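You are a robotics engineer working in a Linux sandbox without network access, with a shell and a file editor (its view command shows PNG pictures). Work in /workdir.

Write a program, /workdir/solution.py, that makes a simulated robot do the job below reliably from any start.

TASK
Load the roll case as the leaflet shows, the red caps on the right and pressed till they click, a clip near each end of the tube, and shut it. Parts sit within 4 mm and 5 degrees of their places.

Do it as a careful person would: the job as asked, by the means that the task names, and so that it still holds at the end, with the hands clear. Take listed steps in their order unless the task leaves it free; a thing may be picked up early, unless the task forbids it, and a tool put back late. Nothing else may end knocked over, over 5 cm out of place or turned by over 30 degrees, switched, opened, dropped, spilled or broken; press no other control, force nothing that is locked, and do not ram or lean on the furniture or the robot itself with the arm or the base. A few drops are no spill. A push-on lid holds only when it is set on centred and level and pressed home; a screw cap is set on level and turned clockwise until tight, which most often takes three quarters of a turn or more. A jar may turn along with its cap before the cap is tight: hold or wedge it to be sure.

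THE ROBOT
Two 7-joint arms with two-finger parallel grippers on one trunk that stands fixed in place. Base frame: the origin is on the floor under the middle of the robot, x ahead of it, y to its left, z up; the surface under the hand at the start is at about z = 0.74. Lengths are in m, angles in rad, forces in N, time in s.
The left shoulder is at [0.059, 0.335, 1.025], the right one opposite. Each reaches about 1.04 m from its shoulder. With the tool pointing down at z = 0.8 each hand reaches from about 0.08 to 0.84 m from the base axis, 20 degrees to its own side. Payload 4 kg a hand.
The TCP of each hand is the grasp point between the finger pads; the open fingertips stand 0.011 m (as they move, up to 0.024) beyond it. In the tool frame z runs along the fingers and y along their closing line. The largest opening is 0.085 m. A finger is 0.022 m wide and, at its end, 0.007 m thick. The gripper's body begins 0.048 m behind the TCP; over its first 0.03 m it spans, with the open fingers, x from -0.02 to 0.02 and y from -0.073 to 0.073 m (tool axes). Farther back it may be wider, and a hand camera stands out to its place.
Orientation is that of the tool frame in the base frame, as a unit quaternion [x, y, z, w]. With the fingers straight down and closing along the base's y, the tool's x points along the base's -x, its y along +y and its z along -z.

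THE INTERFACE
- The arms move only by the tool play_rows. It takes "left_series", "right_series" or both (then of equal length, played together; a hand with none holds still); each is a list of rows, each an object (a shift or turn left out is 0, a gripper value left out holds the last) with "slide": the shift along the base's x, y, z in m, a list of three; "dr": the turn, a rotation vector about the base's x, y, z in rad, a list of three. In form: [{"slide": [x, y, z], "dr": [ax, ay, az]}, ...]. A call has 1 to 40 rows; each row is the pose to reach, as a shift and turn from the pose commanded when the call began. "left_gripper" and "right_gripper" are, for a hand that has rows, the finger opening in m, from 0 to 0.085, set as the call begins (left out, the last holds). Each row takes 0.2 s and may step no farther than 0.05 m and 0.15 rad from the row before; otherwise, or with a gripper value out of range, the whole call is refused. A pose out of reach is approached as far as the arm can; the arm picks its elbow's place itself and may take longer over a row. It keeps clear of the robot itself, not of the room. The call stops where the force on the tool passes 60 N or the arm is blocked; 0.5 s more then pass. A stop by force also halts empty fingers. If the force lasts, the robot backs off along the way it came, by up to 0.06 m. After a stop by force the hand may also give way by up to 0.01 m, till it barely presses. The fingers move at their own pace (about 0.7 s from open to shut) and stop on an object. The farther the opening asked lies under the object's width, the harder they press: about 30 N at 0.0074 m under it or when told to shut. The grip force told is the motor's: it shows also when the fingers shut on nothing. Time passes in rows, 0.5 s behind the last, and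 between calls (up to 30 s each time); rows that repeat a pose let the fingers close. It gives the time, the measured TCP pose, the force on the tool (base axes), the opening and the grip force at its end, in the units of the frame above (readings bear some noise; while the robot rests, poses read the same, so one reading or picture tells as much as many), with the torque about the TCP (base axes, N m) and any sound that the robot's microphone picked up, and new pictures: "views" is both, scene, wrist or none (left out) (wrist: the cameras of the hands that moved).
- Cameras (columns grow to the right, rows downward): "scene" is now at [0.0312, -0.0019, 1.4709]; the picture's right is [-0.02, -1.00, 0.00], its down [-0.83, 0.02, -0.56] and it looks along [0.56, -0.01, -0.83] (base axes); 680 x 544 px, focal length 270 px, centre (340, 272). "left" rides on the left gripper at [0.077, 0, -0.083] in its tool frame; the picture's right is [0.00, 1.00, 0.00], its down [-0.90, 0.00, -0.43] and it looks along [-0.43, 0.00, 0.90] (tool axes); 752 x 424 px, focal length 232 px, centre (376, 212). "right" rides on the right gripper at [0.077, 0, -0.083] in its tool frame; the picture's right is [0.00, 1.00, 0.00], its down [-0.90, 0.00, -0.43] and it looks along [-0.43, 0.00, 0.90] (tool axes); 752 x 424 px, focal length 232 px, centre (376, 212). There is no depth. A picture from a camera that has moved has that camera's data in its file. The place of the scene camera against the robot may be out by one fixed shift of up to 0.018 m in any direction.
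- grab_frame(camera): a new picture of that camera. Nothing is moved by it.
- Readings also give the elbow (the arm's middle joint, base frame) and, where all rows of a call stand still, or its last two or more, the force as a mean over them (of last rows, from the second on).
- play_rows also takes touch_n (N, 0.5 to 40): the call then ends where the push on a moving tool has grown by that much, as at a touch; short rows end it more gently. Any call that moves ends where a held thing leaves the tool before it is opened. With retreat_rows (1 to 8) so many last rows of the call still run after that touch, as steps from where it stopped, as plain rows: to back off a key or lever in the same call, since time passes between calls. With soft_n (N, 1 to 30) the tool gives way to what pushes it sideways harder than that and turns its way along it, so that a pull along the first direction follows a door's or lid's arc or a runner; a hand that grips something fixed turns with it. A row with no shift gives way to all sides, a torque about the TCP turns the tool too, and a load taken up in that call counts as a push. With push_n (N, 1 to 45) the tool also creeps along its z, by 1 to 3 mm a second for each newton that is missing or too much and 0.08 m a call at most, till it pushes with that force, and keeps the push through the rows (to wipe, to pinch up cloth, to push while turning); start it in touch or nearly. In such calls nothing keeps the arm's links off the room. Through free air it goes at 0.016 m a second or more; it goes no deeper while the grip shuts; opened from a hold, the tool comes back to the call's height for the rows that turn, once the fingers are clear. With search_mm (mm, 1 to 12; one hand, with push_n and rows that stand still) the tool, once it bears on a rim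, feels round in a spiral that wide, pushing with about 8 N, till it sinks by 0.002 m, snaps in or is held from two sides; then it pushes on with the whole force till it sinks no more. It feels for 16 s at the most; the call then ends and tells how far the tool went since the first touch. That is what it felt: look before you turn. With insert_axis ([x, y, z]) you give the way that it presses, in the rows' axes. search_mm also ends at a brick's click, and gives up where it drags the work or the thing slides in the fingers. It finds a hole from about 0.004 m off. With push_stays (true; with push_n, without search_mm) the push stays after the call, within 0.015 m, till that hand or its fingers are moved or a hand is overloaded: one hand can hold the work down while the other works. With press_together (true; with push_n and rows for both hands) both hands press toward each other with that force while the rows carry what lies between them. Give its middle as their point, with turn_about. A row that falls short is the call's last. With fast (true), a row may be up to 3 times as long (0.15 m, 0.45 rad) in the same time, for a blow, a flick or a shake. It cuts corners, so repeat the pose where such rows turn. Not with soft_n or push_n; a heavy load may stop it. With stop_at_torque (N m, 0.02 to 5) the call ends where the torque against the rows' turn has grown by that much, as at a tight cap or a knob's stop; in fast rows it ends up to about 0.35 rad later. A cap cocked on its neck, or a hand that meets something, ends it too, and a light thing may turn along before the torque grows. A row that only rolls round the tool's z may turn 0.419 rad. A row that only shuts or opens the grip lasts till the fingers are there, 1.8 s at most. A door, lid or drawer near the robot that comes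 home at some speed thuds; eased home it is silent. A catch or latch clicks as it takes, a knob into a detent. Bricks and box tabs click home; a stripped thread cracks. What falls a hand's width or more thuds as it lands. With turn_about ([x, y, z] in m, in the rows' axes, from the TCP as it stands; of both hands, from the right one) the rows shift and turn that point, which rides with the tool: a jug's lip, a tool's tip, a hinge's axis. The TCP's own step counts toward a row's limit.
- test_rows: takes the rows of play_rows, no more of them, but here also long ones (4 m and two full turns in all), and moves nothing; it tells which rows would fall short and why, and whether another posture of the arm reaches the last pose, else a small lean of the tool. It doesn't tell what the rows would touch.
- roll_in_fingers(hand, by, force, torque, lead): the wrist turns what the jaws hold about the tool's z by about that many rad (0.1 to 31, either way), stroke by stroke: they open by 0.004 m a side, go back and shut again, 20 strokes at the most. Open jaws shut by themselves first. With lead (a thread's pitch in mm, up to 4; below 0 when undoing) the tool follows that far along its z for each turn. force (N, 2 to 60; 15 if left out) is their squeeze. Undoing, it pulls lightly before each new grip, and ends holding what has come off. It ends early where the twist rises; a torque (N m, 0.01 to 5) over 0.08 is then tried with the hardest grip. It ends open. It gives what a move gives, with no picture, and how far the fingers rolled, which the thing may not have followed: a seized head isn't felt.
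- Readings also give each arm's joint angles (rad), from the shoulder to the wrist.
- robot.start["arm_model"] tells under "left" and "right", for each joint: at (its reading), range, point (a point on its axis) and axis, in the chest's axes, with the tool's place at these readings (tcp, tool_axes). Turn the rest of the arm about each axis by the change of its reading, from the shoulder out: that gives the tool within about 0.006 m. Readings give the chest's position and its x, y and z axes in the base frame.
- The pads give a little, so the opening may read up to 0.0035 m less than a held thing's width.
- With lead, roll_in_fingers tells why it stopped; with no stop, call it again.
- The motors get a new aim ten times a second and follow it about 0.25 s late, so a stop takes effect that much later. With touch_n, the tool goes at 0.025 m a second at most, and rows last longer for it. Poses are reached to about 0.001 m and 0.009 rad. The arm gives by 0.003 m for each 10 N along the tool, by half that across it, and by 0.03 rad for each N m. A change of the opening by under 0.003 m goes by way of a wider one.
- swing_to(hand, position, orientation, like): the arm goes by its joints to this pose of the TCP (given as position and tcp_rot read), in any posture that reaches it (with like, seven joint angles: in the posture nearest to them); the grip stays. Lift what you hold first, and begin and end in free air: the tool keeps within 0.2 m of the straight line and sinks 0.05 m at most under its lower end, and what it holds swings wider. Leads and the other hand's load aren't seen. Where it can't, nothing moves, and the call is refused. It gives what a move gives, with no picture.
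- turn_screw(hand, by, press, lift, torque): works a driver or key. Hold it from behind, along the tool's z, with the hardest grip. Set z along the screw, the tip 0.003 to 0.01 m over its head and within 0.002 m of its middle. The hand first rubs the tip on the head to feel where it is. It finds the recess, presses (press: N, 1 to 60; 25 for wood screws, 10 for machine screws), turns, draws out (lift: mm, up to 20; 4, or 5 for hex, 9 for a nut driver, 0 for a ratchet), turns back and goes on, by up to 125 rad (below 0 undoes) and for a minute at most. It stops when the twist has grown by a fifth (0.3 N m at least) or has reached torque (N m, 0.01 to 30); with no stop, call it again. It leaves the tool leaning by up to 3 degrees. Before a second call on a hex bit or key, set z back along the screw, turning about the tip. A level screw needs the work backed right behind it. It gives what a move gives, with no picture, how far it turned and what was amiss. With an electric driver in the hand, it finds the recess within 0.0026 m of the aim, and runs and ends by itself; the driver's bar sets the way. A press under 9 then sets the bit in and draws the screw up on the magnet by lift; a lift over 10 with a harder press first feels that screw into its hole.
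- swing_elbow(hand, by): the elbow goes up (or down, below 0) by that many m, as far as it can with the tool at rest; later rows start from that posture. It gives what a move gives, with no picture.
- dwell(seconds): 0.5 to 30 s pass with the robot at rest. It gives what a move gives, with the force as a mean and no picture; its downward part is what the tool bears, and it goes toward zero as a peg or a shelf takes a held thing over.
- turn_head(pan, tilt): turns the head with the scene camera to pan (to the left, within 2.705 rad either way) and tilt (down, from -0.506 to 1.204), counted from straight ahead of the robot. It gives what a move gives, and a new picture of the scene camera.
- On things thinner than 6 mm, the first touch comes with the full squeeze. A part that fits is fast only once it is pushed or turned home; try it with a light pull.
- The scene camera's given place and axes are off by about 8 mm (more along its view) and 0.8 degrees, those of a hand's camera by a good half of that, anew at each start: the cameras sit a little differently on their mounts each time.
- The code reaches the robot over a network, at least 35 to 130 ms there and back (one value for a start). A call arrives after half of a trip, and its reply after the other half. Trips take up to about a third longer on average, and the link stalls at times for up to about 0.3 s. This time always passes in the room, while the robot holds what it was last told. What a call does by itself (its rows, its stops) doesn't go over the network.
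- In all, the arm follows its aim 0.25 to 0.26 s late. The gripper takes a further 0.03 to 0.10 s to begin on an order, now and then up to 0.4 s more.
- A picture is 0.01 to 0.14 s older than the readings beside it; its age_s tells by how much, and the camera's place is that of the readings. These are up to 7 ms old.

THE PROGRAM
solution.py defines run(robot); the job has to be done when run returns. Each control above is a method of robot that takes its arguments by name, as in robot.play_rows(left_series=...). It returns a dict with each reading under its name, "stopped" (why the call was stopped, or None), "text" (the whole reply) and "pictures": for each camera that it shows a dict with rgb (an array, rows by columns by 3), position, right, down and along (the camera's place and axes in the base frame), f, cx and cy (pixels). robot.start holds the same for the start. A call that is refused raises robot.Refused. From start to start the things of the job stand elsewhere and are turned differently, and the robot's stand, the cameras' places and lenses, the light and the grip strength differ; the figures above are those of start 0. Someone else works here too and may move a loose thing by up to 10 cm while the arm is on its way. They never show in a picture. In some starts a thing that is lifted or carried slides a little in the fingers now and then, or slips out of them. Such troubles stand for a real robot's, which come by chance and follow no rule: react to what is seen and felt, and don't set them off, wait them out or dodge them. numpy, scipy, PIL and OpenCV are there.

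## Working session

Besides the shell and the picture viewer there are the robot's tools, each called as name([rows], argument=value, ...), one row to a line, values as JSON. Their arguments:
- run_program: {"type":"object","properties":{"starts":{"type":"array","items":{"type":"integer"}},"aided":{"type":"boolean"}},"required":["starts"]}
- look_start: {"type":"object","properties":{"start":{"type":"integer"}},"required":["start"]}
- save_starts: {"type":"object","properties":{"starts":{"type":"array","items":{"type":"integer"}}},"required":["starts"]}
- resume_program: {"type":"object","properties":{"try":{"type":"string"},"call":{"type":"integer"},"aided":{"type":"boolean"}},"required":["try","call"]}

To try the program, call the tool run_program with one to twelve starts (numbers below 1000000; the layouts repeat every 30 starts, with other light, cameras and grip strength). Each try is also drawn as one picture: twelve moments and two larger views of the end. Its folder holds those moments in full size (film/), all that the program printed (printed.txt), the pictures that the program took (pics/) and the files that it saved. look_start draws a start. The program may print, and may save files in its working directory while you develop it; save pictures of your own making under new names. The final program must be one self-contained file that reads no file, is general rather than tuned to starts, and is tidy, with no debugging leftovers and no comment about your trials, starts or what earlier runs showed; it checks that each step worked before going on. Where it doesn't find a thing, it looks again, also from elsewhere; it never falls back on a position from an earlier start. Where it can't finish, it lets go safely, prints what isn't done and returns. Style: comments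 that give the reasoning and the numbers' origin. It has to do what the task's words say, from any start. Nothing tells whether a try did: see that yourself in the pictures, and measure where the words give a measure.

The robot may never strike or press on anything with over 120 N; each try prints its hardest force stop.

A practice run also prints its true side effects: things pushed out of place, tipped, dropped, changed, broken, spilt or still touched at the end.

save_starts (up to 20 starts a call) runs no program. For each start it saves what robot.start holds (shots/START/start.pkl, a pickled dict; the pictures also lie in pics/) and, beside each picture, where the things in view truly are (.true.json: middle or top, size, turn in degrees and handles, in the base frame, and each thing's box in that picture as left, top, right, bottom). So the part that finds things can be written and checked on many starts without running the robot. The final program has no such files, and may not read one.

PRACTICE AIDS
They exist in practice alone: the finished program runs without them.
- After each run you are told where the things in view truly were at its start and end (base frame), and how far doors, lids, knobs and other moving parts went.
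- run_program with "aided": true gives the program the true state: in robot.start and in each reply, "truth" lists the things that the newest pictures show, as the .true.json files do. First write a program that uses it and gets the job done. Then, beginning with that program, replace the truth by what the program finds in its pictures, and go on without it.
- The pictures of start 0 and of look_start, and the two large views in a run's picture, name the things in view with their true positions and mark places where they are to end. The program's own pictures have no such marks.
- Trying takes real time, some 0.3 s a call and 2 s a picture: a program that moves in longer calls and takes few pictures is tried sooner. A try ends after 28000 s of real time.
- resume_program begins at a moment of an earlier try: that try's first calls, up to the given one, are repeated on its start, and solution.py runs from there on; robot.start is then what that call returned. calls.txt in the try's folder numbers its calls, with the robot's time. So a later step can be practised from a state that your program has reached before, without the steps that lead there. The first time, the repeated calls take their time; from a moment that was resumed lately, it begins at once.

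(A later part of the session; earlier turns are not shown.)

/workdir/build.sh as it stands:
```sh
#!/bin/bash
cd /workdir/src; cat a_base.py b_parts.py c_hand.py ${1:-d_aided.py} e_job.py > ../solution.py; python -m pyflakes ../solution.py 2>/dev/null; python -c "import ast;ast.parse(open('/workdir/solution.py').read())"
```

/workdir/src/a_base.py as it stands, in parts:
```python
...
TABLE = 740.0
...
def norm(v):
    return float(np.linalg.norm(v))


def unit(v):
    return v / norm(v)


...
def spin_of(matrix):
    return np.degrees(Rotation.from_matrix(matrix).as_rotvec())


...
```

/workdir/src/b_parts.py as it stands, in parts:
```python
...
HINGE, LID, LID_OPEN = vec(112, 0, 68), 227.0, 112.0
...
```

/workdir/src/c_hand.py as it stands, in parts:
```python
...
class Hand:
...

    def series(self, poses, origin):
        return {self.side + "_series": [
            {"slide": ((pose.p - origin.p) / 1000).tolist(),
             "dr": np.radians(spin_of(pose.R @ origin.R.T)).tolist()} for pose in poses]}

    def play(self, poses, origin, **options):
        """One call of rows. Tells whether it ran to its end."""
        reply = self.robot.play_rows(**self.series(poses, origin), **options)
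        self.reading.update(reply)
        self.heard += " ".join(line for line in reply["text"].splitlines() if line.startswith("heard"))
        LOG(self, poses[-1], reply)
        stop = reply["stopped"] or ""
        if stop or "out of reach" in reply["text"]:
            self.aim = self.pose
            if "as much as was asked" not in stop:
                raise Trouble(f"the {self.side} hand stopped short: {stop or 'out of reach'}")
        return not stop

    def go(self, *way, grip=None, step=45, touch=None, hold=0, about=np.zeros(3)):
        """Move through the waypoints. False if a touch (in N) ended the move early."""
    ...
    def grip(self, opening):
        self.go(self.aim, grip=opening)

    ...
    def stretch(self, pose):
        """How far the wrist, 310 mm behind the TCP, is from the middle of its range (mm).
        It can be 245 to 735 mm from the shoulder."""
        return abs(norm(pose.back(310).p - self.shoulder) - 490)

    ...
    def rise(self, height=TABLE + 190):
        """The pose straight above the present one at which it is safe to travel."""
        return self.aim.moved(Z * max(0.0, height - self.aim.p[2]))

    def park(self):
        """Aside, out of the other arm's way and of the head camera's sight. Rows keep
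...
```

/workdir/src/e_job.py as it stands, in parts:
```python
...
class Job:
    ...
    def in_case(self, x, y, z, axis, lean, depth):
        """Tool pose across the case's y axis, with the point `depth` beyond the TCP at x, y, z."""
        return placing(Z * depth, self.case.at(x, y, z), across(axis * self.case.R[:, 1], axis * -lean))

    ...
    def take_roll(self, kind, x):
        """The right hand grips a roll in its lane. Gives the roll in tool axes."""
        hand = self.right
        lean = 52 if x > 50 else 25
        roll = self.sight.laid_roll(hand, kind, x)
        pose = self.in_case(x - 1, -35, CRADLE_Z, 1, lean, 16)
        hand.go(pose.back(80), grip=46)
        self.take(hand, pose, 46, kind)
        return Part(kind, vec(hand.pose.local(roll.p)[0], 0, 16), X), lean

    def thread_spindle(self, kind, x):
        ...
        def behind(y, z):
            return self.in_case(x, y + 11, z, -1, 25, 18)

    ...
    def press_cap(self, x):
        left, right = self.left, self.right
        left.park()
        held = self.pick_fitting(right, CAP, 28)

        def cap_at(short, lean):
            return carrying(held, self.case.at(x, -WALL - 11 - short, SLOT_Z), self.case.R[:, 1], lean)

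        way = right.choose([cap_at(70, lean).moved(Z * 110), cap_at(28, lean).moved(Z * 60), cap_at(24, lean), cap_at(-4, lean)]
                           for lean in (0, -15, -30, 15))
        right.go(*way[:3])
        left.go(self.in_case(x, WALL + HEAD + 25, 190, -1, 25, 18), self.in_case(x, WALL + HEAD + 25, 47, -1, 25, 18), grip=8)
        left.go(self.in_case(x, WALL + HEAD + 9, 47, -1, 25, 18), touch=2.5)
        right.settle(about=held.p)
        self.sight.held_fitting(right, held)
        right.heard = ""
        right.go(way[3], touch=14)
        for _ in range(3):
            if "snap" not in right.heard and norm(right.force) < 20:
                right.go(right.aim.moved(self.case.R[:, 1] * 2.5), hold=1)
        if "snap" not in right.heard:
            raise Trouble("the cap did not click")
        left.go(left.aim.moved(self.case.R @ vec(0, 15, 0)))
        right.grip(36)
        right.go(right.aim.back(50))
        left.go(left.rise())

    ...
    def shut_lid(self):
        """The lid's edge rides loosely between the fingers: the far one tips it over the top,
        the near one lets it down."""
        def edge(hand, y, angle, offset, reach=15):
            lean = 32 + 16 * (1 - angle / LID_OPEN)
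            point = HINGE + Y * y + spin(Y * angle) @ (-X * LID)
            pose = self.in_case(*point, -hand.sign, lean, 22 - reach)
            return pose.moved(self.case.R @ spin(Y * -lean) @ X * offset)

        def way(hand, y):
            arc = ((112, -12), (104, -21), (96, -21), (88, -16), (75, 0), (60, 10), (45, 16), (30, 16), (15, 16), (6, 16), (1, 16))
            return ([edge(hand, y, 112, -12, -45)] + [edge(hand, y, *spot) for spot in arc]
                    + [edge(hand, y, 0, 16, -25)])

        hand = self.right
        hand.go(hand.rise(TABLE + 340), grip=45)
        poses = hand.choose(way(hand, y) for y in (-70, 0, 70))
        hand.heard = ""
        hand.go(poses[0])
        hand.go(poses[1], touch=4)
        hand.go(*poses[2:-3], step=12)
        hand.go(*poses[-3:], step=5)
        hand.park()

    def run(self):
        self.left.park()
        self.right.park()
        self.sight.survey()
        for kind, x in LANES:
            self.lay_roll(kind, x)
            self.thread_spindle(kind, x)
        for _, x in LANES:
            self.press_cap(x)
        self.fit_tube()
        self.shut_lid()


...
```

run_program(starts=[2,3], aided=true)

```text
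start 2: the program crashed; ended at 497 s after 368 calls; force stops 0; side effects: wd film is still touched; picture: runs/022_start2/film.png
truly, at the start (base frame, m): roll case middle [0.443, 0.05, 0.774], turned -92.0 degrees; clear film roll middle [0.417, 0.353, 0.762], turned -91.0 degrees; aluminium foil roll middle [0.416, 0.283, 0.762], turned -91.0 degrees; parchment roll middle [0.418, 0.423, 0.763], turned -91.0 degrees; roll spindle middle [0.443, -0.208, 0.764], turned -86.0 degrees; roll spindle middle [0.446, -0.256, 0.764], turned -86.0 degrees; roll spindle middle [0.449, -0.304, 0.764], turned -86.0 degrees; guide tube middle [0.452, -0.352, 0.764], turned -86.0 degrees; guide clip middle [0.255, 0.126, 0.759], turned -90.0 degrees; guide clip middle [0.255, 0.08, 0.759], turned -90.0 degrees; spindle cap middle [0.274, 0.033, 0.754], turned 47.0 degrees; spindle cap middle [0.238, -0.057, 0.754], turned -148.0 degrees; spindle cap middle [0.217, -0.144, 0.75], turned -145.0 degrees; roll case lid middle [0.602, 0.045, 0.917], turned to 112.0 degrees (shut 0.0, open 112.0); spindle tray middle [0.448, -0.28, 0.752], turned -86.0 degrees; roll tray middle [0.417, 0.353, 0.745], turned -91.0 degrees
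truly, at the end (base frame, m): roll case middle [0.443, 0.05, 0.774], turned -92.0 degrees; clear film roll middle [0.406, 0.051, 0.796], turned -2.0 degrees; aluminium foil roll middle [0.465, 0.048, 0.776], turned -2.0 degrees; parchment roll middle [0.524, 0.048, 0.777], turned -2.0 degrees; roll spindle middle [0.523, 0.045, 0.784], turned 178.0 degrees; roll spindle middle [0.465, 0.047, 0.784], turned 178.0 degrees; roll spindle middle [0.407, 0.086, 0.789], turned 178.0 degrees; guide tube middle [0.452, -0.353, 0.764], turned -86.0 degrees; guide clip middle [0.255, 0.126, 0.759], turned -90.0 degrees; guide clip middle [0.255, 0.08, 0.759], turned -90.0 degrees; spindle cap middle [0.274, 0.033, 0.754], turned 47.0 degrees; spindle cap middle [0.238, -0.057, 0.754], turned -148.0 degrees; spindle cap middle [0.217, -0.144, 0.75], turned -145.0 degrees; roll tray middle [0.417, 0.353, 0.745], turned -91.0 degrees; fittings tray middle [0.255, 0.03, 0.745], turned -90.0 degrees; roll case lid middle [0.602, 0.045, 0.917], turned to 112.0 degrees (shut 0.0, open 112.0)
truly, parts that move: roll case lid turns from 0 (shut) to 112 (open) degrees: 112 at the start, 112 to 112 on the way, 112 at the end
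[-0.4  0.8 -1.7] F[-1.2, 0.4, 0.6] g46.4 el1.37 s22 q[0.7, 0.6, -0.7, 2.0, 1.1, 0.9, -0.5]
r 474.1 [384.  17. 818.] e[ 0.1  1.  -0.3] F[-0.6, 0.4, -0.4] g46.4 el1.35 s22 q[0.7, 0.7, -0.6, 2.0, 1.3, 0.8, -0.6]
r 475.1 [384.  17. 818.] e[ 0.4 -0.  -0.3] F[-0.2, 0.0, -0.2] g46.4 el1.35 s22 q[0.7, 0.7, -0.6, 2.0, 1.3, 0.8, -0.6]
r 476.9 [397.  17. 791.] e[ 0.2  0.6 -1.2] F[-0.2, -0.7, 0.2] g46.4 el1.33 s21 q[0.7, 0.8, -0.5, 2.0, 1.3, 0.8, -0.7]
r 478.2 [397.  17. 791.] e[ 0.6  0.5 -0.9] F[0.1, -0.7, -0.3] g37.7 el1.33 s21 q[0.7, 0.8, -0.5, 2.0, 1.3, 0.8, -0.7] HOLD ilm roll [34.2 -0.1 14.9] t90
r 479.3 [398.  17. 810.] e[-0.3 -0.1 -0.8] F[0.4, -0.7, -1.0] g37.7 el1.34 s22 q[0.7, 0.7, -0.6, 2.0, 1.3, 0.8, -0.6] HOLD ilm roll [34.  -0.4 14.9] t90
r 480.4 [398.  17. 810.] e[ 0.7 -0.1 -0. ] F[-0.3, -0.3, 0.0] g37.7 el1.34 s22 q[0.7, 0.7, -0.6, 2.0, 1.3, 0.8, -0.6] HOLD ilm roll [34.  -0.3 14.7] t90
l 493.6 [408. 233. 812.] e[-0.3  0.6 -0.3] F[1.2, 0.5, -0.5] g11.1 el1.29 s53 q[-0.5, 0.9, -1.3, 2.3, 1.5, 1.0, -0.2] HOLD  spindle [148.    0.5  15.3] t91
l 494.6 [408. 233. 812.] e[-0.6  0.3 -0.5] F[-0.7, -0.5, 0.0] g28.0 el1.28 s53 q[-0.5, 0.9, -1.3, 2.3, 1.5, 1.0, -0.2]
l 495.5 [397. 233. 855.] e[-0.4  0.8 -0.6] F[-0.2, -0.6, 0.3] g28.0 el1.32 s52 q[-0.6, 0.8, -1.4, 2.3, 1.3, 1.0, -0.1]
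l 497.2 [407. 289. 815.] e[-0.  -0.6 11.6] F[-0.8, 0.0, 0.2] g8.6 el1.25 s65 q[-0.7, 1.0, -1.5, 2.5, 1.8, 1.2, -0.3] left hand out of reach, approached as far as the arm can: row 3 (row 3: joint 4 at its end (1 is at the shoulder); short by 0.013 m and 0.0 rad)
Traceback (most recent call last):
  File "solution.py", line 720, in run
    Job(robot).run()
    ~~~~~~~~~~~~~~^^
  File "solution.py", line 712, in run
    self.thread_spindle(kind, x)
    ~~~~~~~~~~~~~~~~~~~^^^^^^^^^
  File "solution.py", line 589, in thread_spindle
    left.go(behind(WALL + 65, 95), behind(WALL + 65, 59), grip=8)
    ~~~~~~~^^^^^^^^^^^^^^^^^^^^^^^^^^^^^^^^^^^^^^^^^^^^^^^^^^^^^^
  File "solution.py", line 209, in go
    if not self.play(rows, self.aim, **options):
           ~~~~~~~~~^^^^^^^^^^^^^^^^^^^^^^^^^^^
  File "solution.py", line 197, in play
    raise Trouble(f"the {self.side} hand stopped short: {stop or 'out of reach'}")
<run_path>.Trouble: the left hand stopped short: out of reach

start 3: the program crashed; ended at 777 s after 621 calls; force stops 0; side effects: none; picture: runs/022_start3/film.png
truly, at the start (base frame, m): roll case middle [0.577, -0.114, 0.774], turned -79.0 degrees; clear film roll middle [0.491, 0.2, 0.762], turned -90.0 degrees; aluminium foil roll middle [0.492, 0.13, 0.762], turned -90.0 degrees; parchment roll middle [0.49, 0.27, 0.763], turned -90.0 degrees; roll spindle middle [0.545, -0.37, 0.764], turned -96.0 degrees; roll spindle middle [0.54, -0.417, 0.764], turned -96.0 degrees; roll spindle middle [0.535, -0.465, 0.764], turned -96.0 degrees; guide tube middle [0.53, -0.513, 0.764], turned -96.0 degrees; guide clip middle [0.304, 0.012, 0.755], turned 101.0 degrees; guide clip middle [0.368, -0.062, 0.759], turned -90.0 degrees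; spindle cap middle [0.368, -0.112, 0.754], turned 90.0 degrees; spindle cap middle [0.356, -0.201, 0.754], turned 96.0 degrees; spindle cap middle [0.322, -0.28, 0.75], turned -88.0 degrees; spindle tray middle [0.538, -0.441, 0.752], turned -96.0 degrees; roll case lid middle [0.733, -0.084, 0.917], turned to 112.0 degrees (shut 0.0, open 112.0); roll tray middle [0.491, 0.2, 0.745], turned -90.0 degrees
truly, at the end (base frame, m): roll case middle [0.577, -0.114, 0.774], turned -79.0 degrees; clear film roll middle [0.541, -0.117, 0.776], turned 11.0 degrees; aluminium foil roll middle [0.599, -0.11, 0.777], turned 11.0 degrees; parchment roll middle [0.655, -0.095, 0.777], turned 11.0 degrees; roll spindle middle [0.655, -0.098, 0.784], turned -169.0 degrees; roll spindle middle [0.598, -0.109, 0.784], turned -169.0 degrees; roll spindle middle [0.541, -0.119, 0.784], turned -169.0 degrees; guide tube middle [0.489, -0.131, 0.792], turned 11.0 degrees; guide clip middle [0.51, -0.241, 0.791], turned 10.0 degrees; guide clip middle [0.468, -0.019, 0.791], turned 11.0 degrees; spindle cap middle [0.574, -0.289, 0.784], turned 11.0 degrees; spindle cap middle [0.631, -0.278, 0.784], turned -169.0 degrees; spindle cap middle [0.687, -0.268, 0.784], turned 11.0 degrees; roll case lid middle [0.733, -0.084, 0.917], turned to 112.0 degrees (shut 0.0, open 112.0); fittings tray middle [0.368, -0.112, 0.745], turned -90.0 degrees
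truly, parts that move: roll case lid turns from 0 (shut) to 112 (open) degrees: 112 at the start, 112 to 112 on the way, 112 at the end

r 768.1 [ 489. -131.  867.] e[ 1.2 -0.6 -0.8] F[-0.1, 0.2, -0.4] g13.4 el1.31 s40 q[-0.1, 0.8, -1.0, 1.7, 0.8, 1.1, -2.5] HOLD ide tube [-0.3 -0.1 14.9] t90
r 768.9 [ 489. -131.  835.] e[ 0.4 -0.5 -1.5] F[-0.6, 0.1, -1.0] g13.4 el1.30 s40 q[-0.1, 0.9, -0.9, 1.7, 0.8, 1.0, -2.5] HOLD ide tube [-1.2 -0.  15.2] t90
r 769.9 [ 489. -131.  835.] e[ 0.4 -0.6  0.1] F[-0.4, -0.5, -0.6] g13.4 el1.30 s40 q[-0.1, 0.9, -1.0, 1.7, 0.8, 1.0, -2.5] HOLD ide tube [-0.2  0.  15.8] t90
r 772.0 [ 489. -131.  806.] e[0.5 0.5 2.8] F[1.6, -0.2, -0.8] g13.4 el1.29 s40 q[-0.1, 0.9, -0.9, 1.7, 0.8, 1.0, -2.5] HOLD ide tube [-0.1  0.1 15.5] t90 stopped in row 1 (right hand): the force on the tool changed by as much as was asked; the commanded pose now lies on the row's line, as far along as t
r 773.0 [ 489. -131.  808.] e[-0.7 -0.1  1.3] F[-0.7, -0.2, 0.0] g24.3 el1.29 s40 q[-0.1, 0.9, -0.9, 1.7, 0.8, 1.0, -2.5]
r 774.0 [ 489. -130.  888.] e[ 0.7 -3.  -0.7] F[-0.1, 0.1, -0.8] g24.3 el1.33 s40 q[-0.2, 0.8, -1.0, 1.6, 0.7, 1.1, -2.4]
r 775.0 [ 518. -125.  966.] e[-1.5 -5.5  0.9] F[0.1, -0.4, -1.7] g85.2 el1.34 s42 q[-0.2, 0.7, -1.1, 1.4, 0.7, 1.4, -2.3]
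   AT parchment roll [[80.2, 3.8, 37.0]]
   AT aluminium foil roll [[22.4, -0.3, 37.0]]
   AT clear film roll [[-35.9, 3.9, 36.0]]
   AT roll spindle [[79.6, 0.8, 44.0], [21.6, 0.9, 44.0], [-36.3, 2.0, 44.0]]
   AT spindle cap [[-36.3, -171.2, 44.0], [21.7, -171.3, 44.0], [78.6, -172.2, 44.0]]
   AT guide tube [[-89.6, 0.1, 52.0]]
   AT guide clip [[-90.0, -111.9, 51.0], [-88.9, 114.1, 51.0]]
r 776.4 [ 518. -125. 1080.] e[ 0.4 -1.9 -0.3] F[-0.9, 0.5, -0.1] g45.0 el1.36 s42 q[-0.1, 0.7, -1.1, 1.1, 0.6, 1.7, -2.2]
   test right [427. -72. 851.] row 27, 28, 29, 30, 31, 32, 33, 34, 35, 36, 37, 38, 39 (row 27: joint 4 at its end (1 is at the shoulder); short by 0.008 m and 4.712 rad; a
Traceback (most recent call last):
  File "solution.py", line 720, in run
    Job(robot).run()
    ~~~~~~~~~~~~~~^^
  File "solution.py", line 716, in run
    self.shut_lid()
    ~~~~~~~~~~~~~^^
  File "solution.py", line 698, in shut_lid
    poses = hand.choose(way(hand, y) for y in (-70, 0, 70))
  File "solution.py", line 251, in choose
    raise Trouble(f"out of the {self.side} hand's reach")
<run_path>.Trouble: out of the right hand's reach
```

```bash
cd /workdir; python - <<'E'
s=open('src/c_hand.py').read()
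old=s[s.index("    def series(self"):s.index("    def play(self")]
s=s.replace(old,'''    def series(self, poses, origin):
        rows, last = [], np.zeros(3)
        for pose in poses:
            turn = spin_of(pose.R @ origin.R.T)
            if norm(turn - last) > 180:     # past half a turn the vector has flipped
                turn -= 360 * unit(turn)
            rows.append({"slide": ((pose.p - origin.p) / 1000).tolist(), "dr": np.radians(turn).tolist()})
            last = turn
        return {self.side + "_series": rows}

''')
open('src/c_hand.py','w').write(s)
s=open('src/e_job.py').read()
s=s.replace("return self.in_case(x, y + 11, z, -1, 25, 18)","return self.in_case(x, y + 11, z, -1, max(0, x / 4), 18)")
s=s.replace("190, -1, 25, 18)","190, -1, max(0, x / 4), 18)").replace("47, -1, 25, 18)","47, -1, max(0, x / 4), 18)")
old=s[s.index("        hand = self.right\n        hand.go(hand.rise(TABLE + 340), grip=45)"):s.index("        hand.heard = \"\"\n        hand.travel(poses[0])")]
s=s.replace(old,"""        self.right.park()
        hand, y = min(((hand, y) for hand in (self.left, self.right) for y in range(-120, 121, 30)),
                      key=lambda c: max(c[0].stretch(pose) for pose in way(*c)) + abs(c[1]) / 5)
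        poses = way(hand, y)
        print('LID', hand.side, y, max(hand.stretch(pose) for pose in poses))
        hand.grip(45)
""")
open('src/e_job.py','w').write(s)
E
./build.sh; cat > dev/brief.sh <<'E'
#!/bin/bash
# brief.sh NNN : one summary per start
for d in /workdir/runs/$1_start*; do echo "== $d"; grep -hE "MOVED|TROUBLE|SWING|test |LID|Trouble|Refused|Error|heard: [^s]|left the|slid" $d/printed.txt | cut -c1-${2:-200}; done
E
chmod +x dev/brief.sh
```

```text
(no output)
```

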